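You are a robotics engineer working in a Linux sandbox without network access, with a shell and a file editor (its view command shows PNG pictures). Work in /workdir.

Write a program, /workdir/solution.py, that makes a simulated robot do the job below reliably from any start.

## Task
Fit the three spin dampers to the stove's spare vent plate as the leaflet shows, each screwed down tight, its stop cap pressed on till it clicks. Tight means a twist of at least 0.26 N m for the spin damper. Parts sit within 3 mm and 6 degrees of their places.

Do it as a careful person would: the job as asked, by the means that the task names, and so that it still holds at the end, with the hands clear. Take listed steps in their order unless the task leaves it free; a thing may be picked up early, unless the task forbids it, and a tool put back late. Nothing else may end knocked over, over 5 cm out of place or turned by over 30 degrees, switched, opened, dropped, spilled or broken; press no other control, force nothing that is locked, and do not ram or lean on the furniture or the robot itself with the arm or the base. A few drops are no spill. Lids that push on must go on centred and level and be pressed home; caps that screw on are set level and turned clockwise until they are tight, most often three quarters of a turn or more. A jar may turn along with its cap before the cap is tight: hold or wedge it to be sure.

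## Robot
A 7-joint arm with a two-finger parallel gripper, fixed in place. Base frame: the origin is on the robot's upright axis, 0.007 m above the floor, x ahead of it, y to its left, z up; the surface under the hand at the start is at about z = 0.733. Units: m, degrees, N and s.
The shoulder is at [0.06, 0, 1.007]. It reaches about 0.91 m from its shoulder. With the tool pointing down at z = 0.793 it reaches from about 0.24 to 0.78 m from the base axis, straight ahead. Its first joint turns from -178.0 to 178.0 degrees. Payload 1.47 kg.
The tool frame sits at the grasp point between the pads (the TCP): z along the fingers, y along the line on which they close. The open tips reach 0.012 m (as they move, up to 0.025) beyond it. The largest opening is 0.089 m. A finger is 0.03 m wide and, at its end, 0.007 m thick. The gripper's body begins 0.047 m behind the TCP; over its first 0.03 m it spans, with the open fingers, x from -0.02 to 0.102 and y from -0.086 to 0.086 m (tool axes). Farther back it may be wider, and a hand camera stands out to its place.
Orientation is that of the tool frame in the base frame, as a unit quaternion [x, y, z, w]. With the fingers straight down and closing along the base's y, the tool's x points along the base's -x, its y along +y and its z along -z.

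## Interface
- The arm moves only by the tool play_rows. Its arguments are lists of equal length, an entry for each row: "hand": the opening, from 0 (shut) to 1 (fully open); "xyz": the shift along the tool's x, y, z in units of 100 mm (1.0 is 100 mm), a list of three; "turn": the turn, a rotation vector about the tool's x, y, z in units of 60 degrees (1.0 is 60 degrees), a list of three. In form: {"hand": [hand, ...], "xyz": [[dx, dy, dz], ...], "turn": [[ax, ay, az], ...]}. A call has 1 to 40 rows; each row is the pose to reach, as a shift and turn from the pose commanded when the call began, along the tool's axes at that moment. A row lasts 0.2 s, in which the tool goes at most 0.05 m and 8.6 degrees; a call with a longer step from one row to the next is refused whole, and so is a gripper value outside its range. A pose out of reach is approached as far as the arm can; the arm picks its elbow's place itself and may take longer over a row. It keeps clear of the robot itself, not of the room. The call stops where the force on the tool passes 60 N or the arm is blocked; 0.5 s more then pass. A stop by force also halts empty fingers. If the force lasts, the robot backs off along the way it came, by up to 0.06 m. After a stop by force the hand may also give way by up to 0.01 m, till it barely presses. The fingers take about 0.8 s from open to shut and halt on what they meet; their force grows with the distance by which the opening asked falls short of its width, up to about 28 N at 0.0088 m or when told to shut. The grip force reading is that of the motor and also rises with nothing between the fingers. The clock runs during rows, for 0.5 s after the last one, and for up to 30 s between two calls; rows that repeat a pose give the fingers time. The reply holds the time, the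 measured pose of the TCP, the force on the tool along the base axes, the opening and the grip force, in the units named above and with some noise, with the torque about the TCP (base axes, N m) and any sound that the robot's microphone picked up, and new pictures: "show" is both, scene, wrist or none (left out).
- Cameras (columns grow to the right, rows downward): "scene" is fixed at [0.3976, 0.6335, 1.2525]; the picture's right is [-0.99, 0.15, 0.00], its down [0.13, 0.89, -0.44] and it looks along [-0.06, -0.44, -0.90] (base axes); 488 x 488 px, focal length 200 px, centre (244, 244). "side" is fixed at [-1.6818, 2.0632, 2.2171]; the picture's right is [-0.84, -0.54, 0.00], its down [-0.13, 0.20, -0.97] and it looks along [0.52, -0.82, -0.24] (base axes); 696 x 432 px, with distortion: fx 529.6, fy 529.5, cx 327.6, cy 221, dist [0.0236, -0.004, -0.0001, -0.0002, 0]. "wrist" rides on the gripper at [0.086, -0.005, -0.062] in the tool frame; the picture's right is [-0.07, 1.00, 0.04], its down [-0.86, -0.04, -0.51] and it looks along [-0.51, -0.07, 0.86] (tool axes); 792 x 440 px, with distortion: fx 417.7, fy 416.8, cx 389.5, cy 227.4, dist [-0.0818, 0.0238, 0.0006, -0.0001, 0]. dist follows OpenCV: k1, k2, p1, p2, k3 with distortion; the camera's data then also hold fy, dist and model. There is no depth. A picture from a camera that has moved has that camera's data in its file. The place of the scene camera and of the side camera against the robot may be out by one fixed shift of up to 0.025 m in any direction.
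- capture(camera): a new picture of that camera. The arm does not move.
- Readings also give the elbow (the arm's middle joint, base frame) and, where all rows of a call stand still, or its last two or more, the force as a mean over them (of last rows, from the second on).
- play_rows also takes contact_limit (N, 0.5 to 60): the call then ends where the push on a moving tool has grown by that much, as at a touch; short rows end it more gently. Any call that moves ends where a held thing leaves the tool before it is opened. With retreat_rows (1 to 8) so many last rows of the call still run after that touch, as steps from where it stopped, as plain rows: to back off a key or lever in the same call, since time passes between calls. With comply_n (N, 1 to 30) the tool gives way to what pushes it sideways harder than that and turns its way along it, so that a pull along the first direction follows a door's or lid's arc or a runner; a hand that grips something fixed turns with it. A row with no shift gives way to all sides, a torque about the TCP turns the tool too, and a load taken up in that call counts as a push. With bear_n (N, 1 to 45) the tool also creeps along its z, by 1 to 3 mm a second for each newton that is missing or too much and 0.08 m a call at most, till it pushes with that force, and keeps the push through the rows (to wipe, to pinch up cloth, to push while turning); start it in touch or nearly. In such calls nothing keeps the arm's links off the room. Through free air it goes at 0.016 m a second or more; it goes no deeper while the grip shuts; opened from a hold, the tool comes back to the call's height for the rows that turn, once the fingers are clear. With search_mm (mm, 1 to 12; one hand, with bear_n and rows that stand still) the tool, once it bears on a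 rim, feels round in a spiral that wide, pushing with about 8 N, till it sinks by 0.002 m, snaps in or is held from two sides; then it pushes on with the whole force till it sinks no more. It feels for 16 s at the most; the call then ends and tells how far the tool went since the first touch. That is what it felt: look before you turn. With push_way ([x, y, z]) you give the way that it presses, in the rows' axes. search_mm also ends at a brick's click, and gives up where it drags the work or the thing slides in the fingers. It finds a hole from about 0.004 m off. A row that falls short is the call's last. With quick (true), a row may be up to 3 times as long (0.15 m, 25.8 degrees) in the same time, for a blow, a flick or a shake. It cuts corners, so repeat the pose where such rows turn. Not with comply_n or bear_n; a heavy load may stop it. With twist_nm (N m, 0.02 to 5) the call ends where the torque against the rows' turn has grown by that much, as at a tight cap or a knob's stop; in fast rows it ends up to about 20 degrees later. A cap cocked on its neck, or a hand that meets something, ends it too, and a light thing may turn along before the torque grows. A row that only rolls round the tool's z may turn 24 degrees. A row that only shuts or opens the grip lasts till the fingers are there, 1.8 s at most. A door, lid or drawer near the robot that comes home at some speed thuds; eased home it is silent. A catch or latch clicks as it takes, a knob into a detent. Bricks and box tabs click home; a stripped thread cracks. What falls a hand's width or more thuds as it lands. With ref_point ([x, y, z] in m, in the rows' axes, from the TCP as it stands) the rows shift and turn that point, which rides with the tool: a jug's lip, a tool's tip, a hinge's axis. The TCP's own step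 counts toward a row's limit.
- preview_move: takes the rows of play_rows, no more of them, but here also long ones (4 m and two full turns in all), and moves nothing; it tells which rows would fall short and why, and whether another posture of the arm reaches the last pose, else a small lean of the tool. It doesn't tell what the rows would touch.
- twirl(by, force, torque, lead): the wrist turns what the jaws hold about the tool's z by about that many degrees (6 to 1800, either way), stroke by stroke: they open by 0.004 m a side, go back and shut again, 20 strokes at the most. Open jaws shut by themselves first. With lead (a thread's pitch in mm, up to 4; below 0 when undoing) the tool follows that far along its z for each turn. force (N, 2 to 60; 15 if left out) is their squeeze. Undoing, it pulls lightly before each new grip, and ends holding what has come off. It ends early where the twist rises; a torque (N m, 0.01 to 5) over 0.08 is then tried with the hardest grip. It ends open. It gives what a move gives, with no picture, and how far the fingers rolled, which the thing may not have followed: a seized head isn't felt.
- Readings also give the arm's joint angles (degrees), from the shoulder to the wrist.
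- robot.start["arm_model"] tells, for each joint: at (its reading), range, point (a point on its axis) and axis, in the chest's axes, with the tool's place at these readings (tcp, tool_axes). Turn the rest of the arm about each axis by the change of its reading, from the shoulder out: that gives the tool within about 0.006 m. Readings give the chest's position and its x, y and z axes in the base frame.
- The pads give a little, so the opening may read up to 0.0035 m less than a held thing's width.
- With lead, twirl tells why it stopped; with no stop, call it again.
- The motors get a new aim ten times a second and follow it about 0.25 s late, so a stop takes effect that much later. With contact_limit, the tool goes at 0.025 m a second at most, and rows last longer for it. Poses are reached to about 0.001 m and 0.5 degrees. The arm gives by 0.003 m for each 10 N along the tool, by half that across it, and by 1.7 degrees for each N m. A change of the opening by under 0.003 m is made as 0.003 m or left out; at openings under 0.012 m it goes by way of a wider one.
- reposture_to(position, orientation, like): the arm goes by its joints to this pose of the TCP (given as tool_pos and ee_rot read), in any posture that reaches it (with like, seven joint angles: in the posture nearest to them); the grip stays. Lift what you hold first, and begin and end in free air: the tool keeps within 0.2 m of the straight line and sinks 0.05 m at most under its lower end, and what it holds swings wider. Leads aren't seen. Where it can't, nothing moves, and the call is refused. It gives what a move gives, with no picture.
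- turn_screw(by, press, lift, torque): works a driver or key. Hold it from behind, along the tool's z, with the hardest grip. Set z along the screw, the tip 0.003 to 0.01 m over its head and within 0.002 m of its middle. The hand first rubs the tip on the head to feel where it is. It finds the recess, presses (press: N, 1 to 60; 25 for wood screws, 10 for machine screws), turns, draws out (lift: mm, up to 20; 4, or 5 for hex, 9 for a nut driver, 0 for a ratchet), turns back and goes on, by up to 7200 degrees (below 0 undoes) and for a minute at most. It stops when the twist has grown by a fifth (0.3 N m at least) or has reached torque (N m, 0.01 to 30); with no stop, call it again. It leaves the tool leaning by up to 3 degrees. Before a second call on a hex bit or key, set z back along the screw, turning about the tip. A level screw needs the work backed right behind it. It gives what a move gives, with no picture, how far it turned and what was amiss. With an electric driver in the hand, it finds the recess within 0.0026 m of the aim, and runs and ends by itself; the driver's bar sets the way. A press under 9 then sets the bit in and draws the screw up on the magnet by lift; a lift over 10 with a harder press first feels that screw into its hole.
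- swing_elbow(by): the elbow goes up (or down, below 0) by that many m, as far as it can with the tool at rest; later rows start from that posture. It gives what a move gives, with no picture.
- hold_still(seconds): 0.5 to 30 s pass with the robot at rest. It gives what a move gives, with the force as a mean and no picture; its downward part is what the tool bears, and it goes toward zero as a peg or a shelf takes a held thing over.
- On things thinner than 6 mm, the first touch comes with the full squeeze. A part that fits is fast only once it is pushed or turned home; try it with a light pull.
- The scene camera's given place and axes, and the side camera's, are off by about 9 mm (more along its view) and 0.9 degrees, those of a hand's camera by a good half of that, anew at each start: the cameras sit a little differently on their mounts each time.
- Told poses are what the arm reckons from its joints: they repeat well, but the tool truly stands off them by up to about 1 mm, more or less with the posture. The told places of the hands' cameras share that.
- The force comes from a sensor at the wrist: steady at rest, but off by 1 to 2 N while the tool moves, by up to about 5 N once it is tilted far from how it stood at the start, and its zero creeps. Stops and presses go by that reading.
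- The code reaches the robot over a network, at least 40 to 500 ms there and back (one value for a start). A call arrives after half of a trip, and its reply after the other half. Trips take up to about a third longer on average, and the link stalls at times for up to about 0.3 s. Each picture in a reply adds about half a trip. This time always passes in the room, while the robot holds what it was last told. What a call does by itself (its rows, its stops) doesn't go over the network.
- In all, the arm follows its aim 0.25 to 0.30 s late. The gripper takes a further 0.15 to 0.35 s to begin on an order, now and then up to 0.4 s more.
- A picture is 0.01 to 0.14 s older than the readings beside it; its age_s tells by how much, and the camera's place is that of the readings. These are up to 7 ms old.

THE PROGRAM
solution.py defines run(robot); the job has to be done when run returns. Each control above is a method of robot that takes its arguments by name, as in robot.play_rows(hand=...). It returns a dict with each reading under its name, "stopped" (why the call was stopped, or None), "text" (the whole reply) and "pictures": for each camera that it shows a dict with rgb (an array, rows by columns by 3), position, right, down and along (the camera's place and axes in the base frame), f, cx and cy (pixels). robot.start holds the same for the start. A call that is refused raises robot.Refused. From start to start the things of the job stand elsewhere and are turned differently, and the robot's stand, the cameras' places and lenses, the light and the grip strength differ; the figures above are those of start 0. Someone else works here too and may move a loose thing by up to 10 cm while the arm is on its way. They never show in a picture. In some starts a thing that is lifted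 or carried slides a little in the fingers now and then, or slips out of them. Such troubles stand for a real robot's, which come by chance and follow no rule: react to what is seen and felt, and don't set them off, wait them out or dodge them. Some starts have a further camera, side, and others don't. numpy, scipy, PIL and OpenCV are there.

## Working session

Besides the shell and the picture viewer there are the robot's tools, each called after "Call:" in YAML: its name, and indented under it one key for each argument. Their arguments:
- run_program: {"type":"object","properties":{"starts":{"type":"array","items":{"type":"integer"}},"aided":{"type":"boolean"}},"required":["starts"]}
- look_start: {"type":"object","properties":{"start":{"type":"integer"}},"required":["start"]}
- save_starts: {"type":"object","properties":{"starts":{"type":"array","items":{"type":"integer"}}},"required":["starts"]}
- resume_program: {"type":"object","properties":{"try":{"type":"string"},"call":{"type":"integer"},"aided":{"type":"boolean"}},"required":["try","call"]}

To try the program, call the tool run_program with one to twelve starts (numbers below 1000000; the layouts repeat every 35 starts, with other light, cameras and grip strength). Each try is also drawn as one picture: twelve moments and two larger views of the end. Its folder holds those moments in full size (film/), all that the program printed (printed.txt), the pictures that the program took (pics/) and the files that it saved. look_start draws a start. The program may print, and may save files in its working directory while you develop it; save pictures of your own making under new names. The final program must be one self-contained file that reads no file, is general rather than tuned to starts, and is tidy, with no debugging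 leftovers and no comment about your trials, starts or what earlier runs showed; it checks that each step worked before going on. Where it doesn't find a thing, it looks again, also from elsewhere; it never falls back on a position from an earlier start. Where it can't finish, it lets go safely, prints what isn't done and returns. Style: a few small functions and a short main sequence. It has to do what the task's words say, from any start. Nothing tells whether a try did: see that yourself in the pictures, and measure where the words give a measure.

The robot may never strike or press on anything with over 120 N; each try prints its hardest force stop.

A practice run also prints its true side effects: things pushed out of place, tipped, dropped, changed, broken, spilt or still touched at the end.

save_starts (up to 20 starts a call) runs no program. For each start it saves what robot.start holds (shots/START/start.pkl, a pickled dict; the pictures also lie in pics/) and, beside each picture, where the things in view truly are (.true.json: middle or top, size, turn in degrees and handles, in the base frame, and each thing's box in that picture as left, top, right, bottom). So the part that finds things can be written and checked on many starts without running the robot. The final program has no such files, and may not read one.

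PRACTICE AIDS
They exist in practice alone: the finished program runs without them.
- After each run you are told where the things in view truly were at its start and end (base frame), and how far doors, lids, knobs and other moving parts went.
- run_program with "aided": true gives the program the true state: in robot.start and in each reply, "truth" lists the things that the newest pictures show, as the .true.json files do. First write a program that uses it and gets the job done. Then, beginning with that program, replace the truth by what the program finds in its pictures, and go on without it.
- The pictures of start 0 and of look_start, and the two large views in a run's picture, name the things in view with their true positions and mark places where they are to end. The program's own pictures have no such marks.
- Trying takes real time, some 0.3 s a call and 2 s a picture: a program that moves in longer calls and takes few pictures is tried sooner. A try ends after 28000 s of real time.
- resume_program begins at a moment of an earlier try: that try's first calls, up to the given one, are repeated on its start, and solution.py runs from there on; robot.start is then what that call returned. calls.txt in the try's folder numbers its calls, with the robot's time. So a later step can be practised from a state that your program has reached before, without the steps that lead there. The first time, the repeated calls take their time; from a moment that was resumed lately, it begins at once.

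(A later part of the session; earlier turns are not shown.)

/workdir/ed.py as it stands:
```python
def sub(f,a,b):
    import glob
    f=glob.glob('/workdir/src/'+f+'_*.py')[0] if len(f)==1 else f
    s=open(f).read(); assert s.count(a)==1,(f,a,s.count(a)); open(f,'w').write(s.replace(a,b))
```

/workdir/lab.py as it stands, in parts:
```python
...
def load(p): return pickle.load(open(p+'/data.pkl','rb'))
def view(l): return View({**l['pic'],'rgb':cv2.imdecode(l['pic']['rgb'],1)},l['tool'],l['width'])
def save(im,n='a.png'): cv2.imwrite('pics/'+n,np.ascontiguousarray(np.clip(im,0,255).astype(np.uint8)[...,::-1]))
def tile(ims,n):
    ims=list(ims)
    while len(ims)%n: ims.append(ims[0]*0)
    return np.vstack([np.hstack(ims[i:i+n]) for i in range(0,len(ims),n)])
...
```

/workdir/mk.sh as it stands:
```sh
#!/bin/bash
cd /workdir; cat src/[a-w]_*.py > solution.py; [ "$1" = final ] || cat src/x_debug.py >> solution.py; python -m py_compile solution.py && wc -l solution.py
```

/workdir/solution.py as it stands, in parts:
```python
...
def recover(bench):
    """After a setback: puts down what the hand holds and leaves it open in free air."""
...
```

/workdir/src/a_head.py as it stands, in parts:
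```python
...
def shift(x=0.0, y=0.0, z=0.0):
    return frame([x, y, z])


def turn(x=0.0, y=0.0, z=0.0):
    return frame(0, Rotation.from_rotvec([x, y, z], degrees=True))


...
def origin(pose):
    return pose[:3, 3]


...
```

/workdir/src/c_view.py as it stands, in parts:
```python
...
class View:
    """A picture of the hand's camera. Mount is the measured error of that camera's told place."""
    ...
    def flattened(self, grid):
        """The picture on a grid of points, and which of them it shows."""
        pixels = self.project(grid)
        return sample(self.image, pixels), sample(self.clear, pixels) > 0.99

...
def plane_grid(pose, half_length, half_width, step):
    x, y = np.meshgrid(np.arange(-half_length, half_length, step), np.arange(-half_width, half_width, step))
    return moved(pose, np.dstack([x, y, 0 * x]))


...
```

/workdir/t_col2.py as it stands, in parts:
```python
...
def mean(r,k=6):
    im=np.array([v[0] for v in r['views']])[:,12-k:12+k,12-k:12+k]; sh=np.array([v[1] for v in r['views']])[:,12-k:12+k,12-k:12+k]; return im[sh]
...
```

Call:
run_program:
  starts: [1000,1001,1002,1003,1004,1005,1006,1007,1008,1009,1010,1011]

```text
start 1000: the program ran to its end; ended at 2339 s after 960 calls; force stops 0; side effects: none; picture: runs/031_start1000/film.png
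truly, at the start (base frame, m): vent plate middle [0.57, 0.456, 0.793], turned -42.0 degrees; spark screen middle [0.652, 0.186, 0.753], turned -147.0 degrees; brass collar middle [0.299, 0.616, 0.753], turned -98.0 degrees; spark screen middle [0.815, 0.217, 0.753], turned -14.0 degrees; brass collar middle [0.469, 0.392, 0.753], turned -162.0 degrees; spark screen middle [0.755, 0.102, 0.753], turned -51.0 degrees; brass collar middle [0.492, 0.36, 0.753], turned -115.0 degrees; spin damper middle [0.335, 0.499, 0.765], turned 19.0 degrees; stop cap middle [0.52, 0.322, 0.757], turned -156.0 degrees; spin damper middle [0.401, 0.608, 0.765], turned 148.0 degrees; stop cap middle [0.396, 0.418, 0.757], turned -111.0 degrees; spin damper middle [0.315, 0.699, 0.765], turned 105.0 degrees; stop cap middle [0.588, 0.281, 0.757], turned 135.0 degrees
truly, at the end (base frame, m): vent plate middle [0.572, 0.457, 0.793], turned -42.0 degrees; spark screen middle [0.491, 0.532, 0.781], turned 176.0 degrees; spark screen middle [0.573, 0.457, 0.781], turned 115.0 degrees; spark screen middle [0.654, 0.383, 0.781], turned 10.0 degrees; spin damper middle [0.654, 0.383, 0.799], turned -72.0 degrees; stop cap middle [0.572, 0.457, 0.837], turned -149.0 degrees; spin damper middle [0.491, 0.531, 0.799], turned -115.0 degrees; stop cap middle [0.491, 0.531, 0.837], turned 178.0 degrees; spin damper middle [0.572, 0.457, 0.799], turned 26.0 degrees; stop cap middle [0.654, 0.383, 0.837], turned -150.0 degrees; damper parts board middle [0.545, 0.427, 0.742], turned -42.0 degrees; damper leaflet middle [0.69, 0.62, 0.869], turned -43.0 degrees
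truly, parts that move: brown mailer front wall turns from 90 (shut) to 0 (open) degrees: 0 at the start, 0 to 0 on the way, 0 at the end; brown mailer right outer wall turns from 90 (shut) to 0 (open) degrees: -0 at the start, -0 to -0 on the way, -0 at the end; brown mailer right inner wall turns from 90 (shut) to 0 (open) degrees: 0 at the start, 0 to 0 on the way, 0 at the end; brown mailer lid turns from 90 (shut) to 0 (open) degrees: -0 at the start, -0 to -0 on the way, -0 at the end; brown mailer back wall turns from 90 (shut) to 0 (open) degrees: -0 at the start, -0 to -0 on the way, -0 at the end; brown mailer left outer wall turns from 90 (shut) to 0 (open) degrees: -0 at the start, -0 to -0 on the way, -0 at the end
Done: damper 1 is tight at 0.53 N m and its cap has clicked on.
Done: damper 2 is tight at 0.82 N m and its cap has clicked on.
Done: damper 3 is tight at 0.77 N m and its cap has clicked on.

start 1001: the program ran to its end; ended at 2336 s after 987 calls; force stops 0; side effects: none; picture: runs/031_start1001/film.png
truly, at the start (base frame, m): vent plate middle [0.456, 0.455, 0.791], turned -49.0 degrees; spark screen middle [0.549, 0.136, 0.753], turned 97.0 degrees; brass collar middle [0.249, 0.479, 0.752], turned -133.0 degrees; spark screen middle [0.608, 0.294, 0.753], turned 148.0 degrees; brass collar middle [0.398, 0.383, 0.752], turned -81.0 degrees; spark screen middle [0.708, 0.188, 0.753], turned -131.0 degrees; brass collar middle [0.295, 0.388, 0.74], turned -123.0 degrees; spin damper middle [0.162, 0.58, 0.764], turned -25.0 degrees; stop cap middle [0.338, 0.374, 0.756], turned 83.0 degrees; spin damper middle [0.312, 0.652, 0.764], turned 7.0 degrees; stop cap middle [0.384, 0.332, 0.756], turned 147.0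 degrees; spin damper middle [0.223, 0.7, 0.764], turned 94.0 degrees; stop cap middle [0.446, 0.256, 0.756], turned 77.0 degrees; damper parts board middle [0.427, 0.43, 0.741], turned -49.0 degrees
truly, at the end (base frame, m): vent plate middle [0.458, 0.457, 0.791], turned -50.0 degrees; spark screen middle [0.458, 0.458, 0.779], turned -97.0 degrees; spark screen middle [0.389, 0.539, 0.779], turned 139.0 degrees; spark screen middle [0.527, 0.375, 0.779], turned -126.0 degrees; spin damper middle [0.458, 0.457, 0.798], turned -23.0 degrees; stop cap middle [0.458, 0.457, 0.834], turned 11.0 degrees; spin damper middle [0.389, 0.539, 0.798], turned -164.0 degrees; stop cap middle [0.527, 0.376, 0.834], turned -83.0 degrees; spin damper middle [0.527, 0.376, 0.798], turned 146.0 degrees; stop cap middle [0.389, 0.539, 0.834], turned 84.0 degrees; damper parts board middle [0.428, 0.43, 0.741], turned -49.0 degrees; damper leaflet middle [0.687, 0.538, 0.868], turned -45.0 degrees
truly, parts that move: brown mailer right outer wall turns from 90 (shut) to 0 (open) degrees: -0 at the start, -0 to -0 on the way, -0 at the end; brown mailer front wall turns from 90 (shut) to 0 (open) degrees: 0 at the start, 0 to 0 on the way, 0 at the end; brown mailer right inner wall turns from 90 (shut) to 0 (open) degrees: 0 at the start, 0 to 0 on the way, 0 at the end; brown mailer back wall turns from 90 (shut) to 0 (open) degrees: -0 at the start, -0 to -0 on the way, -0 at the end; brown mailer left outer wall turns from 90 (shut) to 0 (open) degrees: -0 at the start, -0 to -0 on the way, -0 at the end; brown mailer lid turns from 90 (shut) to 0 (open) degrees: -0 at the start, -0 to -0 on the way, -0 at the end; brown mailer left inner wall turns from 90 (shut) to 0 (open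) degrees: 0 at the start, 0 to 0 on the way, 0 at the end
Done: damper 1 is tight at 0.50 N m and its cap has clicked on.
Done: damper 2 is tight at 0.51 N m and its cap has clicked on.
Done: damper 3 is tight at 0.48 N m and its cap has clicked on.

start 1002: the program ran to its end; ended at 1996 s after 902 calls; force stops 0; side effects: none; picture: runs/031_start1002/film.png
truly, at the start (base frame, m): vent plate middle [0.481, 0.378, 0.803], turned -41.0 degrees; spark screen middle [0.636, 0.119, 0.764], turned -3.0 degrees; brass collar middle [0.235, 0.384, 0.752], turned -72.0 degrees; spark screen middle [0.661, 0.234, 0.764], turned -66.0 degrees; brass collar middle [0.303, 0.331, 0.755], turned 142.0 degrees; spark screen middle [0.739, 0.182, 0.764], turned 29.0 degrees; brass collar middle [0.373, 0.328, 0.763], turned -178.0 degrees; spin damper middle [0.171, 0.456, 0.772], turned 127.0 degrees; stop cap middle [0.409, 0.267, 0.767], turned -76.0 degrees; spin damper middle [0.303, 0.559, 0.775], turned 132.0 degrees; stop cap middle [0.409, 0.324, 0.767], turned -171.0 degrees; spin damper middle [0.27, 0.664, 0.775], turned 79.0 degrees; stop cap middle [0.582, 0.164, 0.767], turned 42.0 degrees
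truly, at the end (base frame, m): vent plate middle [0.484, 0.379, 0.803], turned -41.0 degrees; spark screen middle [0.485, 0.379, 0.791], turned 56.0 degrees; spark screen middle [0.4, 0.452, 0.791], turned -50.0 degrees; spark screen middle [0.567, 0.305, 0.791], turned 85.0 degrees; spin damper middle [0.567, 0.306, 0.81], turned 16.0 degrees; stop cap middle [0.484, 0.379, 0.848], turned 26.0 degrees; spin damper middle [0.401, 0.452, 0.81], turned -112.0 degrees; stop cap middle [0.567, 0.306, 0.848], turned 86.0 degrees; spin damper middle [0.484, 0.379, 0.81], turned -63.0 degrees; stop cap middle [0.401, 0.452, 0.848], turned -48.0 degrees; damper parts board middle [0.455, 0.367, 0.752], turned -42.0 degrees; damper leaflet middle [0.621, 0.584, 0.879], turned -51.0 degrees
truly, parts that move: brown mailer front wall turns from 90 (shut) to 0 (open) degrees: 0 at the start, 0 to 0 on the way, 0 at the end; brown mailer left front ear turns from 90 (shut) to 0 (open) degrees: -0 at the start, -0 to -0 on the way, -0 at the end; brown mailer right inner wall turns from 90 (shut) to 0 (open) degrees: 0 at the start, 0 to 0 on the way, 0 at the end; brown mailer right outer wall turns from 90 (shut) to 0 (open) degrees: -0 at the start, -0 to -0 on the way, -0 at the end; brown mailer right front ear turns from 90 (shut) to 0 (open) degrees: -0 at the start, -0 to -0 on the way, -0 at the end; brown mailer left outer wall turns from 90 (shut) to 0 (open) degrees: -0 at the start, -0 to -0 on the way, -0 at the end; brown mailer left inner wall turns from 90 (shut) to 0 (open) degrees: 0 at the start, 0 to 0 on the way, 0 at the end; brown mailer back wall turns from 90 (shut) to 0 (open) degrees: -0 at the start, -0 to -0 on the way, -0 at the end
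Done: damper 1 is tight at 0.69 N m and its cap has clicked on.
Done: damper 2 is tight at 0.64 N m and its cap has clicked on.
Done: damper 3 is tight at 0.72 N m and its cap has clicked on.

start 1003: the program ran to its end; ended at 2143 s after 955 calls; force stops 0; side effects: none; picture: runs/031_start1003/film.png
truly, at the start (base frame, m): vent plate middle [0.381, 0.431, 0.789], turned -42.0 degrees; spark screen middle [0.514, 0.149, 0.75], turned 58.0 degrees; brass collar middle [0.165, 0.379, 0.739], turned 24.0 degrees; spark screen middle [0.569, 0.287, 0.75], turned 163.0 degrees; brass collar middle [0.366, 0.292, 0.75], turned -152.0 degrees; spark screen middle [0.62, 0.188, 0.75], turned -141.0 degrees; brass collar middle [0.245, 0.373, 0.75], turned 137.0 degrees; spin damper middle [0.143, 0.523, 0.762], turned -115.0 degrees; stop cap middle [0.295, 0.318, 0.753], turned -40.0 degrees; spin damper middle [0.226, 0.604, 0.762], turned 141.0 degrees; stop cap middle [0.332, 0.285, 0.753], turned 23.0 degrees; spin damper middle [0.048, 0.647, 0.757], turned 168.0 degrees; stop cap middle [0.439, 0.229, 0.753], turned 49.0 degrees; damper parts board middle [0.355, 0.403, 0.739], turned -42.0 degrees
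truly, at the end (base frame, m): vent plate middle [0.382, 0.433, 0.789], turned -42.0 degrees; spark screen middle [0.382, 0.433, 0.777], turned -165.0 degrees; spark screen middle [0.462, 0.359, 0.777], turned -54.0 degrees; spin damper middle [0.302, 0.505, 0.796], turned -36.0 degrees; stop cap middle [0.382, 0.433, 0.833], turned 8.0 degrees; spin damper middle [0.463, 0.36, 0.796], turned 2.0 degrees; stop cap middle [0.463, 0.36, 0.833], turned 91.0 degrees; spin damper middle [0.382, 0.433, 0.796], turned 13.0 degrees; stop cap middle [0.302, 0.505, 0.833], turned -89.0 degrees; damper parts board middle [0.356, 0.403, 0.739], turned -42.0 degrees; damper leaflet middle [0.456, 0.649, 0.866], turned -34.0 degrees
truly, parts that move: brown mailer front wall turns from 90 (shut) to 0 (open) degrees: 0 at the start, 0 to 0 on the way, 0 at the end; brown mailer right inner wall turns from 90 (shut) to 0 (open) degrees: 0 at the start, 0 to 0 on the way, 0 at the end; brown mailer right outer wall turns from 90 (shut) to 0 (open) degrees: -0 at the start, -0 to -0 on the way, -0 at the end; brown mailer left outer wall turns from 90 (shut) to 0 (open) degrees: -0 at the start, -0 to -0 on the way, -0 at the end; brown mailer left inner wall turns from 90 (shut) to 0 (open) degrees: 0 at the start, 0 to 0 on the way, 0 at the end; brown mailer left front ear turns from 90 (shut) to 0 (open) degrees: -0 at the start, -0 to -0 on the way, -0 at the end
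Done: damper 1 is tight at 0.59 N m and its cap has clicked on.
Done: damper 2 is tight at 0.55 N m and its cap has clicked on.
Done: damper 3 is tight at 0.52 N m and its cap has clicked on.

start 1004: the program ran to its end; ended at 2179 s after 967 calls; force stops 0; side effects: none; picture: runs/031_start1004/film.png
truly, at the start (base frame, m): vent plate middle [0.546, 0.382, 0.789], turned -52.0 degrees; spark screen middle [0.591, 0.073, 0.751], turned 13.0 degrees; brass collar middle [0.345, 0.699, 0.75], turned 59.0 degrees; spark screen middle [0.674, 0.205, 0.751], turned -11.0 degrees; brass collar middle [0.475, 0.213, 0.75], turned 112.0 degrees; spark screen middle [0.747, 0.092, 0.751], turned -7.0 degrees; brass collar middle [0.454, 0.276, 0.75], turned 177.0 degrees; spin damper middle [0.294, 0.445, 0.762], turned 6.0 degrees; stop cap middle [0.454, 0.306, 0.754], turned 56.0 degrees; spin damper middle [0.412, 0.549, 0.762], turned 134.0 degrees; stop cap middle [0.502, 0.235, 0.754], turned 14.0 degrees; spin damper middle [0.278, 0.605, 0.762], turned -63.0 degrees; stop cap middle [0.489, 0.202, 0.754], turned 157.0 degrees; damper parts board middle [0.503, 0.359, 0.739], turned -52.0 degrees
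truly, at the end (base frame, m): vent plate middle [0.548, 0.383, 0.789], turned -52.0 degrees; spark screen middle [0.613, 0.299, 0.777], turned -161.0 degrees; spark screen middle [0.484, 0.466, 0.777], turned 16.0 degrees; spark screen middle [0.548, 0.382, 0.777], turned 139.0 degrees; spin damper middle [0.548, 0.383, 0.795], turned 1.0 degrees; stop cap middle [0.484, 0.467, 0.832], turned -4.0 degrees; spin damper middle [0.613, 0.299, 0.795], turned 82.0 degrees; stop cap middle [0.613, 0.299, 0.832], turned -154.0 degrees; spin damper middle [0.484, 0.467, 0.795], turned 131.0 degrees; stop cap middle [0.548, 0.383, 0.832], turned -37.0 degrees; damper parts board middle [0.505, 0.359, 0.739], turned -52.0 degrees; damper leaflet middle [0.712, 0.549, 0.866], turned -61.0 degrees
truly, parts that move: brown mailer left outer wall turns from 90 (shut) to 0 (open) degrees: -0 at the start, -0 to -0 on the way, -0 at the end; brown mailer left front ear turns from 90 (shut) to 0 (open) degrees: -0 at the start, -0 to -0 on the way, -0 at the end; brown mailer left inner wall turns from 90 (shut) to 0 (open) degrees: -0 at the start, -0 to -0 on the way, -0 at the end; brown mailer front wall turns from 90 (shut) to 0 (open) degrees: 0 at the start, 0 to 0 on the way, 0 at the end; brown mailer left back ear turns from 90 (shut) to 0 (open) degrees: 0 at the start, 0 to 0 on the way, 0 at the end
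Done: damper 1 is tight at 0.49 N m and its cap has clicked on.
Done: damper 2 is tight at 0.44 N m and its cap has clicked on.
Done: damper 3 is tight at 0.75 N m and its cap has clicked on.

start 1005: the program ran to its end; ended at 1832 s after 853 calls; force stops 0; side effects: none; picture: runs/031_start1005/film.png
truly, at the start (base frame, m): vent plate middle [0.405, 0.526, 0.796], turned -39.0 degrees; spark screen middle [0.508, 0.213, 0.751], turned -73.0 degrees; brass collar middle [0.211, 0.564, 0.756], turned 127.0 degrees; spark screen middle [0.605, 0.378, 0.757], turned -56.0 degrees; brass collar middle [0.346, 0.399, 0.756], turned 132.0 degrees; spark screen middle [0.641, 0.238, 0.757], turned 7.0 degrees; brass collar middle [0.287, 0.449, 0.756], turned 62.0 degrees; spin damper middle [0.109, 0.549, 0.764], turned -43.0 degrees; stop cap middle [0.332, 0.429, 0.76], turned -118.0 degrees; spin damper middle [0.225, 0.679, 0.768], turned 5.0 degrees; stop cap middle [0.393, 0.414, 0.76], turned 98.0 degrees; spin damper middle [0.103, 0.726, 0.768], turned 27.0 degrees; stop cap middle [0.444, 0.271, 0.748], turned -149.0 degrees; damper parts board middle [0.382, 0.497, 0.745], turned -39.0 degrees
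truly, at the end (base frame, m): vent plate middle [0.406, 0.527, 0.796], turned -39.0 degrees; spark screen middle [0.406, 0.527, 0.784], turned -172.0 degrees; spark screen middle [0.321, 0.597, 0.784], turned 12.0 degrees; spark screen middle [0.491, 0.457, 0.784], turned 145.0 degrees; spin damper middle [0.406, 0.527, 0.803], turned 153.0 degrees; stop cap middle [0.491, 0.457, 0.84], turned -7.0 degrees; spin damper middle [0.321, 0.596, 0.803], turned 103.0 degrees; stop cap middle [0.406, 0.527, 0.84], turned 108.0 degrees; spin damper middle [0.491, 0.457, 0.803], turned 143.0 degrees; stop cap middle [0.321, 0.596, 0.84], turned -123.0 degrees; damper parts board middle [0.382, 0.497, 0.745], turned -39.0 degrees; damper leaflet middle [0.491, 0.763, 0.872], turned -31.0 degrees
Done: damper 1 is tight at 0.53 N m and its cap has clicked on.
Done: damper 2 is tight at 0.52 N m and its cap has clicked on.
Done: damper 3 is tight at 0.53 N m and its cap has clicked on.

start 1006: the program ran to its end; ended at 2208 s after 945 calls; force stops 0; side effects: none; picture: runs/031_start1006/film.png
truly, at the start (base frame, m): vent plate middle [0.624, -0.077, 0.788], turned -95.0 degrees; spark screen middle [0.516, -0.399, 0.748], turned -14.0 degrees; brass collar middle [0.556, 0.225, 0.747], turned 138.0 degrees; spark screen middle [0.619, -0.313, 0.748], turned 96.0 degrees; brass collar middle [0.491, -0.063, 0.747], turned 124.0 degrees; spark screen middle [0.628, -0.408, 0.748], turned 134.0 degrees; brass collar middle [0.484, -0.112, 0.747], turned 117.0 degrees; spin damper middle [0.516, 0.103, 0.76], turned 75.0 degrees; stop cap middle [0.524, 0.005, 0.751], turned 80.0 degrees; spin damper middle [0.669, 0.165, 0.76], turned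 91.0 degrees; stop cap middle [0.519, -0.03, 0.751], turned -149.0 degrees; spin damper middle [0.623, 0.281, 0.76], turned -81.0 degrees; stop cap middle [0.439, -0.194, 0.739], turned 90.0 degrees
truly, at the end (base frame, m): vent plate middle [0.626, -0.077, 0.788], turned -96.0 degrees; spark screen middle [0.615, -0.191, 0.776], turned 62.0 degrees; spark screen middle [0.637, 0.036, 0.776], turned 130.0 degrees; spark screen middle [0.626, -0.077, 0.776], turned 135.0 degrees; spin damper middle [0.626, -0.077, 0.795], turned -97.0 degrees; stop cap middle [0.615, -0.19, 0.834], turned -99.0 degrees; spin damper middle [0.615, -0.19, 0.795], turned 42.0 degrees; stop cap middle [0.626, -0.077, 0.834], turned -91.0 degrees; spin damper middle [0.637, 0.036, 0.795], turned -176.0 degrees; stop cap middle [0.637, 0.036, 0.834], turned 39.0 degrees; damper parts board middle [0.588, -0.073, 0.736], turned -95.0 degrees; damper leaflet middle [0.857, -0.149, 0.863], turned -108.0 degrees
truly, parts that move: brown mailer front wall turns from 90 (shut) to 0 (open) degrees: 0 at the start, 0 to 0 on the way, 0 at the end; brown mailer left front ear turns from 90 (shut) to 0 (open) degrees: -0 at the start, -0 to -0 on the way, -0 at the end; brown mailer right inner wall turns from 90 (shut) to 0 (open) degrees: 0 at the start, 0 to 0 on the way, 0 at the end; brown mailer right outer wall turns from 90 (shut) to 0 (open) degrees: -0 at the start, -0 to -0 on the way, -0 at the end; brown mailer right front ear turns from 90 (shut) to 0 (open) degrees: -0 at the start, -0 to -0 on the way, -0 at the end; brown mailer left inner wall turns from 90 (shut) to 0 (open) degrees: 0 at the start, 0 to 0 on the way, 0 at the end; brown mailer left outer wall turns from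 90 (shut) to 0 (open) degrees: -0 at the start, -0 to -0 on the way, -0 at the end
Done: damper 1 is tight at 0.38 N m and its cap has clicked on.
Done: damper 2 is tight at 0.37 N m and its cap has clicked on.
Done: damper 3 is tight at 0.74 N m and its cap has clicked on.

start 1007: the program ran to its end; ended at 2084 s after 894 calls; force stops 0; side effects: none; picture: runs/031_start1007/film.png
truly, at the start (base frame, m): vent plate middle [0.557, 0.415, 0.79], turned -46.0 degrees; spark screen middle [0.665, 0.197, 0.753], turned -43.0 degrees; brass collar middle [0.379, 0.405, 0.753], turned -76.0 degrees; spark screen middle [0.73, 0.245, 0.753], turned -41.0 degrees; brass collar middle [0.483, 0.301, 0.753], turned -2.0 degrees; spark screen middle [0.765, 0.127, 0.753], turned 123.0 degrees; brass collar middle [0.528, 0.224, 0.741], turned -131.0 degrees; spin damper middle [0.357, 0.498, 0.764], turned 153.0 degrees; stop cap middle [0.49, 0.366, 0.756], turned 66.0 degrees; spin damper middle [0.397, 0.6, 0.764], turned 130.0 degrees; stop cap middle [0.517, 0.255, 0.756], turned 99.0 degrees; spin damper middle [0.34, 0.679, 0.764], turned 43.0 degrees; stop cap middle [0.389, 0.36, 0.745], turned -76.0 degrees
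truly, at the end (base frame, m): vent plate middle [0.559, 0.416, 0.79], turned -46.0 degrees; spark screen middle [0.629, 0.342, 0.779], turned 44.0 degrees; spark screen middle [0.488, 0.49, 0.779], turned -30.0 degrees; spark screen middle [0.559, 0.416, 0.779], turned 65.0 degrees; spin damper middle [0.629, 0.342, 0.796], turned 84.0 degrees; stop cap middle [0.488, 0.49, 0.831], turned -172.0 degrees; spin damper middle [0.488, 0.49, 0.796], turned -138.0 degrees; stop cap middle [0.559, 0.416, 0.831], turned 91.0 degrees; spin damper middle [0.559, 0.416, 0.796], turned 33.0 degrees; stop cap middle [0.629, 0.342, 0.831], turned -19.0 degrees; damper parts board middle [0.546, 0.378, 0.742], turned -45.0 degrees; damper leaflet middle [0.659, 0.602, 0.869], turned -43.0 degrees
truly, parts that move: brown mailer front wall turns from 90 (shut) to 0 (open) degrees: 0 at the start, 0 to 0 on the way, 0 at the end; brown mailer right outer wall turns from 90 (shut) to 0 (open) degrees: -0 at the start, -0 to -0 on the way, -0 at the end; brown mailer right lid wing turns from 90 (shut) to 0 (open) degrees: 0 at the start, 0 to 0 on the way, 0 at the end; brown mailer right inner wall turns from 90 (shut) to 0 (open) degrees: -0 at the start, -0 to -0 on the way, -0 at the end; brown mailer lid turns from 90 (shut) to 0 (open) degrees: -0 at the start, -0 to -0 on the way, -0 at the end; brown mailer back wall turns from 90 (shut) to 0 (open) degrees: -0 at the start, -0 to -0 on the way, -0 at the end
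Done: damper 1 is tight at 0.47 N m and its cap has clicked on.
Done: damper 2 is tight at 0.58 N m and its cap has clicked on.
Done: damper 3 is tight at 0.46 N m and its cap has clicked on.

start 1008: the program ran to its end; ended at 1912 s after 843 calls; force stops 0; side effects: none; picture: runs/031_start1008/film.png
truly, at the start (base frame, m): vent plate middle [0.477, 0.346, 0.786], turned -40.0 degrees; spark screen middle [0.566, 0.092, 0.75], turned -174.0 degrees; brass collar middle [0.239, 0.304, 0.738], turned -22.0 degrees; spark screen middle [0.644, 0.203, 0.75], turned -129.0 degrees; brass collar middle [0.35, 0.333, 0.75], turned -101.0 degrees; spark screen middle [0.66, 0.002, 0.746], turned 7.0 degrees; brass collar middle [0.383, 0.263, 0.75], turned 7.0 degrees; spin damper middle [0.215, 0.431, 0.761], turned -95.0 degrees; stop cap middle [0.35, 0.251, 0.753], turned -163.0 degrees; spin damper middle [0.291, 0.526, 0.761], turned -126.0 degrees; stop cap middle [0.405, 0.2, 0.753], turned 108.0 degrees; spin damper middle [0.176, 0.615, 0.757], turned -145.0 degrees; stop cap middle [0.282, 0.37, 0.753], turned -146.0 degrees; damper parts board middle [0.43, 0.324, 0.739], turned -40.0 degrees
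truly, at the end (base frame, m): vent plate middle [0.48, 0.346, 0.786], turned -40.0 degrees; spark screen middle [0.558, 0.281, 0.775], turned -147.0 degrees; spark screen middle [0.402, 0.411, 0.775], turned -126.0 degrees; spin damper middle [0.558, 0.281, 0.792], turned 51.0 degrees; stop cap middle [0.558, 0.281, 0.827], turned -125.0 degrees; spin damper middle [0.403, 0.41, 0.792], turned 102.0 degrees; stop cap middle [0.48, 0.346, 0.827], turned -159.0 degrees; spin damper middle [0.48, 0.346, 0.792], turned -29.0 degrees; stop cap middle [0.403, 0.41, 0.827], turned 163.0 degrees; damper parts board middle [0.431, 0.324, 0.739], turned -40.0 degrees; damper leaflet middle [0.668, 0.507, 0.866], turned -42.0 degrees
truly, parts that move: brown mailer front wall turns from 90 (shut) to 0 (open) degrees: 0 at the start, 0 to 0 on the way, 0 at the end; brown mailer left front ear turns from 90 (shut) to 0 (open) degrees: -0 at the start, -0 to -0 on the way, -0 at the end; brown mailer left back ear turns from 90 (shut) to 0 (open) degrees: 0 at the start, 0 to 0 on the way, 0 at the end; brown mailer left outer wall turns from 90 (shut) to 0 (open) degrees: -0 at the start, -0 to -0 on the way, -0 at the end; brown mailer left inner wall turns from 90 (shut) to 0 (open) degrees: -0 at the start, -0 to -0 on the way, -0 at the end
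Done: damper 1 is tight at 0.74 N m and its cap has clicked on.
Done: damper 2 is tight at 0.78 N m and its cap has clicked on.
Done: damper 3 is tight at 0.48 N m and its cap has clicked on.

start 1009: the program ran to its end; ended at 2145 s after 920 calls; force stops 0; side effects: none; picture: runs/031_start1009/film.png
truly, at the start (base frame, m): vent plate middle [0.439, 0.556, 0.804], turned -40.0 degrees; spark screen middle [0.572, 0.242, 0.765], turned 25.0 degrees; brass collar middle [0.27, 0.455, 0.753], turned 149.0 degrees; spark screen middle [0.623, 0.397, 0.765], turned 159.0 degrees; brass collar middle [0.333, 0.479, 0.764], turned 94.0 degrees; spark screen middle [0.722, 0.326, 0.765], turned -3.0 degrees; brass collar middle [0.369, 0.41, 0.764], turned -171.0 degrees; spin damper middle [0.149, 0.558, 0.773], turned -119.0 degrees; stop cap middle [0.377, 0.443, 0.768], turned -40.0 degrees; spin damper middle [0.228, 0.722, 0.776], turned 110.0 degrees; stop cap middle [0.427, 0.363, 0.768], turned 1.0 degrees; spin damper middle [0.059, 0.694, 0.773], turned -175.0 degrees; stop cap middle [0.475, 0.414, 0.768], turned 166.0 degrees
truly, at the end (base frame, m): vent plate middle [0.441, 0.558, 0.804], turned -40.0 degrees; spark screen middle [0.528, 0.485, 0.792], turned 92.0 degrees; spark screen middle [0.356, 0.63, 0.792], turned -123.0 degrees; spark screen middle [0.442, 0.558, 0.792], turned 47.0 degrees; spin damper middle [0.356, 0.63, 0.811], turned 159.0 degrees; stop cap middle [0.527, 0.486, 0.85], turned 77.0 degrees; spin damper middle [0.441, 0.558, 0.811], turned -150.0 degrees; stop cap middle [0.356, 0.63, 0.85], turned -35.0 degrees; spin damper middle [0.527, 0.486, 0.811], turned -68.0 degrees; stop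 cap middle [0.441, 0.558, 0.85], turned 52.0 degrees; damper parts board middle [0.406, 0.518, 0.753], turned -40.0 degrees; damper leaflet middle [0.534, 0.811, 0.88], turned -35.0 degrees
truly, parts that move: brown mailer front wall turns from 90 (shut) to 0 (open) degrees: 0 at the start, 0 to 0 on the way, 0 at the end; brown mailer right outer wall turns from 90 (shut) to 0 (open) degrees: -0 at the start, -0 to -0 on the way, -0 at the end; brown mailer left back ear turns from 90 (shut) to 0 (open) degrees: 0 at the start, 0 to 0 on the way, 0 at the end; brown mailer back wall turns from 90 (shut) to 0 (open) degrees: -0 at the start, -0 to -0 on the way, -0 at the end; brown mailer left outer wall turns from 90 (shut) to 0 (open) degrees: -0 at the start, -0 to -0 on the way, -0 at the end; brown mailer left front ear turns from 90 (shut) to 0 (open) degrees: -0 at the start, -0 to -0 on the way, -0 at the end; brown mailer left inner wall turns from 90 (shut) to 0 (open) degrees: 0 at the start, 0 to 0 on the way, 0 at the end
Done: damper 1 is tight at 0.51 N m and its cap has clicked on.
Done: damper 2 is tight at 0.45 N m and its cap has clicked on.
Done: damper 3 is tight at 0.38 N m and its cap has clicked on.

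start 1010: the program ran to its end; ended at 2037 s after 841 calls; force stops 0; side effects: none; picture: runs/031_start1010/film.png
truly, at the start (base frame, m): vent plate middle [0.388, 0.509, 0.794], turned -33.0 degrees; spark screen middle [0.479, 0.276, 0.753], turned 41.0 degrees; spark screen middle [0.636, 0.11, 0.741], turned -41.0 degrees; spark screen middle [0.597, 0.386, 0.753], turned -39.0 degrees; brass collar middle [0.406, 0.357, 0.753], turned 81.0 degrees; spin damper middle [0.159, 0.515, 0.765], turned -72.0 degrees; stop cap middle [0.367, 0.4, 0.757], turned -139.0 degrees; spin damper middle [0.138, 0.712, 0.765], turned 60.0 degrees; spin damper middle [0.047, 0.628, 0.765], turned 74.0 degrees; stop cap middle [0.37, 0.303, 0.745], turned -176.0 degrees; damper parts board middle [0.358, 0.488, 0.741], turned -38.0 degrees; damper leaflet middle [0.527, 0.677, 0.868], turned -31.0 degrees
truly, at the end (base frame, m): vent plate middle [0.389, 0.511, 0.794], turned -33.0 degrees; spark screen middle [0.39, 0.512, 0.781], turned -173.0 degrees; spark screen middle [0.295, 0.574, 0.781], turned 15.0 degrees; spark screen middle [0.484, 0.449, 0.781], turned -100.0 degrees; spin damper middle [0.389, 0.511, 0.801], turned -178.0 degrees; stop cap middle [0.484, 0.449, 0.84], turned -123.0 degrees; spin damper middle [0.295, 0.574, 0.801], turned 133.0 degrees; stop cap middle [0.389, 0.511, 0.84], turned -139.0 degrees; spin damper middle [0.484, 0.449, 0.801], turned -98.0 degrees; stop cap middle [0.295, 0.574, 0.84], turned 146.0 degrees; damper parts board middle [0.358, 0.489, 0.741], turned -38.0 degrees; damper leaflet middle [0.527, 0.677, 0.868], turned -31.0 degrees
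truly, parts that move: brown mailer front wall turns from 90 (shut) to 0 (open) degrees: 0 at the start, 0 to 0 on the way, 0 at the end; brown mailer right outer wall turns from 90 (shut) to 0 (open) degrees: -0 at the start, -0 to -0 on the way, -0 at the end; brown mailer right inner wall turns from 90 (shut) to 0 (open) degrees: 0 at the start, 0 to 0 on the way, 0 at the end; brown mailer left outer wall turns from 90 (shut) to 0 (open) degrees: -0 at the start, -0 to -0 on the way, -0 at the end; brown mailer left inner wall turns from 90 (shut) to 0 (open) degrees: 0 at the start, 0 to 0 on the way, 0 at the end; brown mailer lid turns from 90 (shut) to 0 (open) degrees: -0 at the start, -0 to -0 on the way, -0 at the end; brown mailer back wall turns from 90 (shut) to 0 (open) degrees: -0 at the start, -0 to -0 on the way, -0 at the end
Done: damper 1 is tight at 0.39 N m and its cap has clicked on.
Done: damper 2 is tight at 0.44 N m and its cap has clicked on.
Done: damper 3 is tight at 0.58 N m and its cap has clicked on.

start 1011: the program ran to its end; ended at 2048 s after 903 calls; force stops 0; side effects: none; picture: runs/031_start1011/film.png
truly, at the start (base frame, m): vent plate middle [0.443, 0.48, 0.783], turned -49.0 degrees; spark screen middle [0.549, 0.166, 0.748], turned -95.0 degrees; spark screen middle [0.61, 0.328, 0.748], turned -50.0 degrees; spark screen middle [0.66, 0.221, 0.748], turned 17.0 degrees; spin damper middle [0.198, 0.561, 0.758], turned -142.0 degrees; spin damper middle [0.257, 0.658, 0.758], turned -73.0 degrees; spin damper middle [0.214, 0.764, 0.758], turned 151.0 degrees
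truly, at the end (base frame, m): vent plate middle [0.444, 0.482, 0.783], turned -49.0 degrees; spin damper middle [0.38, 0.556, 0.789], turned 64.0 degrees; stop cap middle [0.508, 0.407, 0.823], turned 136.0 degrees; spin damper middle [0.508, 0.407, 0.789], turned -74.0 degrees; stop cap middle [0.38, 0.556, 0.823], turned 50.0 degrees; spin damper middle [0.444, 0.482, 0.789], turned 115.0 degrees; stop cap middle [0.444, 0.482, 0.823], turned -39.0 degrees; damper parts board middle [0.397, 0.46, 0.737], turned -46.0 degrees; damper leaflet middle [0.665, 0.609, 0.864], turned -47.0 degrees
truly, parts that move: brown mailer front wall turns from 90 (shut) to 0 (open) degrees: 0 at the start, 0 to 0 on the way, 0 at the end; brown mailer back wall turns from 90 (shut) to 0 (open) degrees: -0 at the start, -0 to -0 on the way, -0 at the end; brown mailer left outer wall turns from 90 (shut) to 0 (open) degrees: -0 at the start, -0 to -0 on the way, -0 at the end; brown mailer left front ear turns from 90 (shut) to 0 (open) degrees: -0 at the start, -0 to -0 on the way, -0 at the end; brown mailer right inner wall turns from 90 (shut) to 0 (open) degrees: 0 at the start, 0 to 0 on the way, 0 at the end; brown mailer right outer wall turns from 90 (shut) to 0 (open) degrees: -0 at the start, -0 to -0 on the way, -0 at the end; brown mailer lid turns from 90 (shut) to 0 (open) degrees: -0 at the start, -0 to -0 on the way, -0 at the end; brown mailer left inner wall turns from 90 (shut) to 0 (open) degrees: -0 at the start, -0 to -0 on the way, -0 at the end
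Done: damper 1 is tight at 0.45 N m and its cap has clicked on.
Done: damper 2 is tight at 0.45 N m and its cap has clicked on.
Done: damper 3 is tight at 0.44 N m and its cap has clicked on.
```

```bash
cd /workdir; ls runs/031_start1006 runs/031_start1006/film | tr '\n' ' '; ls runs/031_start1006/pics | tail -4; cat > ends.py <<'E'
import cv2,glob,sys,numpy as np
ims=[]
for p in sorted(glob.glob(f'runs/{sys.argv[1]}_*')):
    f=sorted(glob.glob(p+'/pics/*wrist.png')+glob.glob(p+'/pics/*wrist.jpg'),key=lambda s:int(s.split('/')[-1].split('_')[0]))[-2]
    im=cv2.imread(f)[60:380]; im=cv2.resize((255*(im/255)**.7).astype(np.uint8),None,fx=.55,fy=.55,interpolation=cv2.INTER_AREA); cv2.putText(im,p.split('start')[1],(4,16),0,.55,(0,255,255),2); ims.append(im)
while len(ims)%3: ims.append(ims[0]*0)
cv2.imwrite('pics/ends.png',np.vstack([np.hstack(ims[i:i+3]) for i in range(0,len(ims),3)]))
E
python ends.py 031; grep -c . runs/031_start1006/calls.txt; grep -ih "left the tool\|thud\|crack" runs/031_*/calls.txt | head; grep -v "play_rows$\|hold_still$\|capture$\|reposture_to$" runs/031_start1000/calls.txt | cut -c1-150 | head -5
```

```text
runs/031_start1006: calls.txt film film.png pics printed.txt solution.py  runs/031_start1006/film: 00_0s.png 01_74s.png 02_126s.png 03_203s.png 04_336s.png 05_519s.png 06_801s.png 07_996s.png 08_1225s.png 09_1514s.png 10_1863s.png 11_2208s.png 982_wrist.json
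982_wrist.png
984_wrist.json
984_wrist.png
945
```

View /workdir/pics/ends.png

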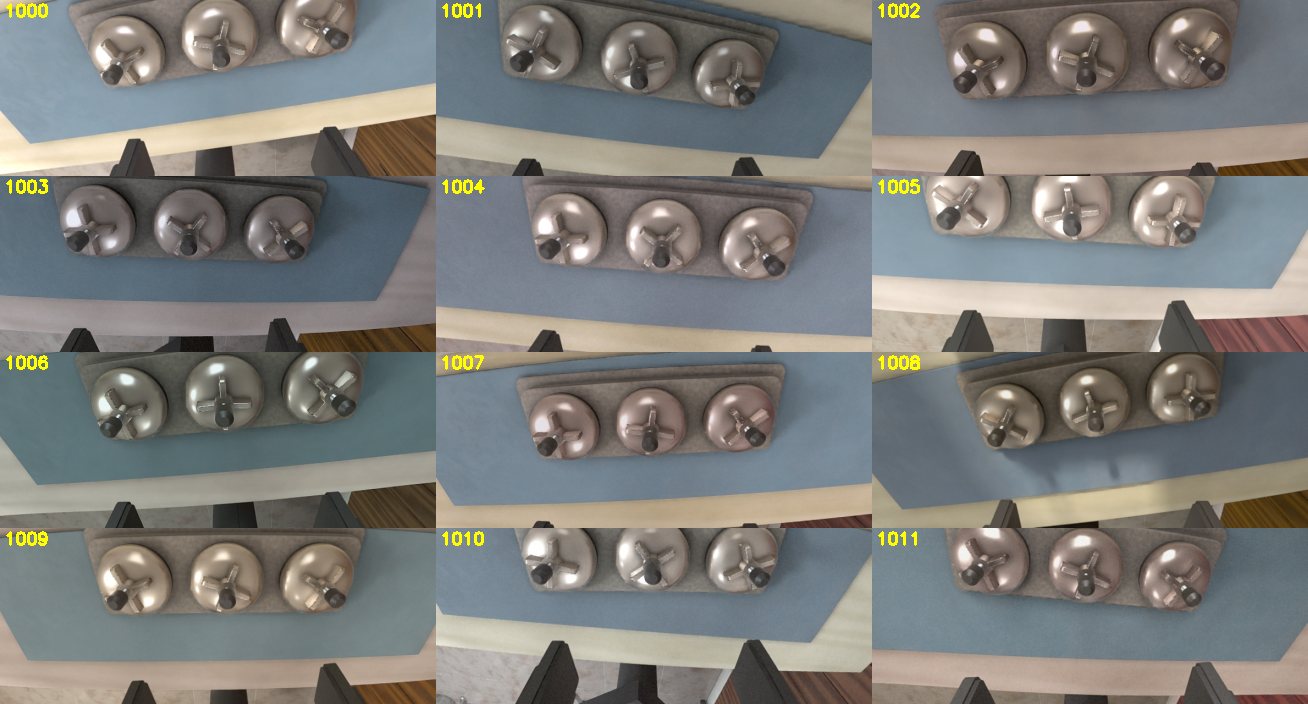

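```bash
cd /workdir && cat > t_leaf.py <<'E'
exec(open('lab.py').read())
R={}
for p in sorted(glob.glob('runs/0*_start*/data.pkl'),reverse=True):
    n=int(p.split('start')[1].split('/')[0])%35
    if n in R or int(p[5:8])<16: continue
    D=pickle.load(open(p,'rb')); L=D['log']
    if 'mount' not in D: continue
    View.mount=D['mount']
    T=[t for l in L for t in l['truth'] if t['name']=='damper leaflet']
    if not T: continue
    t=T[0]; P=shift(*np.multiply(t['centre'],1000))@turn(z=t['yaw'])@turn(x=70)
    g=plane_grid(P,195,125,1.5)[::-1]; acc=0; W=1e-9; best=np.zeros(g.shape[:2]); out=np.zeros(g.shape)
    C=[]
    for l in L[:90]:
        v=view(l); im,sh=v.flattened(g); d=origin(v.pose)-origin(P); C.append((sh.mean()**4*(d@P[:3,2])/norm(d)**2,im))
    im=max(C,key=lambda c:c[0])[1]; im=np.clip(im/np.percentile(im,85)*230,0,255).astype(np.uint8).copy()
    cv2.putText(im,str(n),(2,14),0,.5,(255,0,0),2); R[n]=im
print(sorted(set(range(35))-set(R)), t)
save(tile([R[k] for k in sorted(R)],6))
E
python t_leaf.py | cut -c1-300
```

```text
[] {'name': 'damper leaflet', 'centre': [0.593, 0.565, 0.875], 'size': [0.42, 0.193, 0.265], 'yaw': -45.0, 'tilt': 0, 'foot_top_z': [0.742, 1.008]}
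```

View /workdir/pics/a.png

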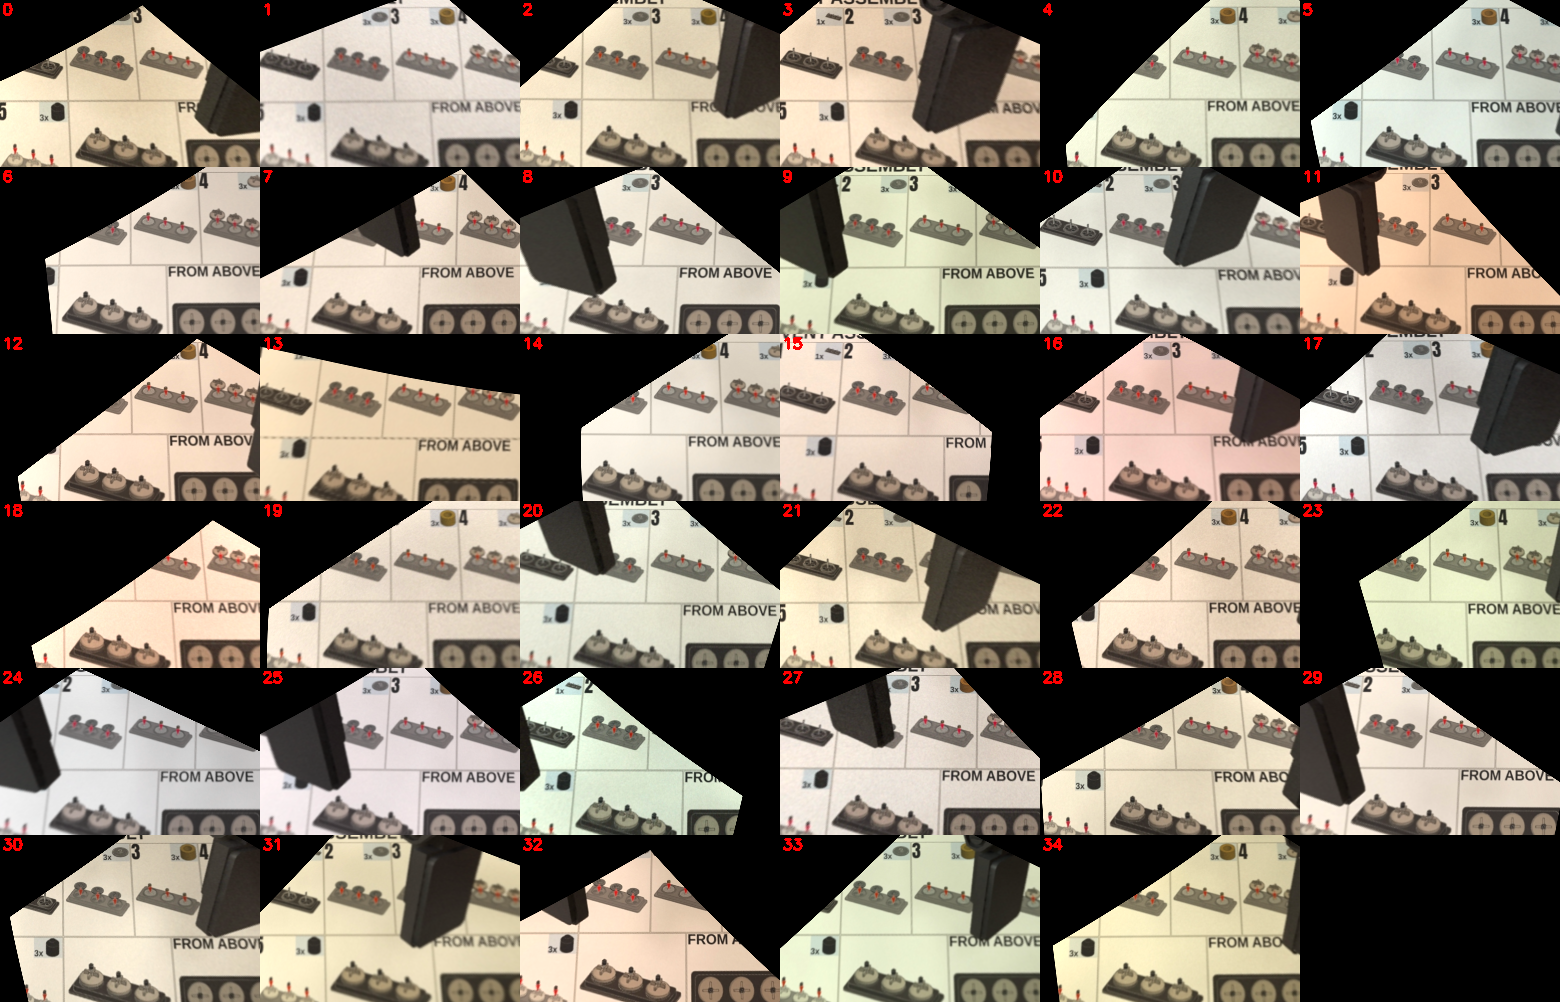

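```bash
cd /workdir && python - <<'E'
from ed import sub
sub('g','''        except Setback as setback:
            reason = setback
            recover(bench)
''','''        except (Setback, ValueError, cv2.error) as setback:  # the last two: a picture with nothing to fit to
            reason = setback
            print(f"Setback: {reason}.")
            recover(bench)
''')
E
./mk.sh final; cp solution.py final_032.py; cp -r src src_032
```

```text
1461 solution.py
```

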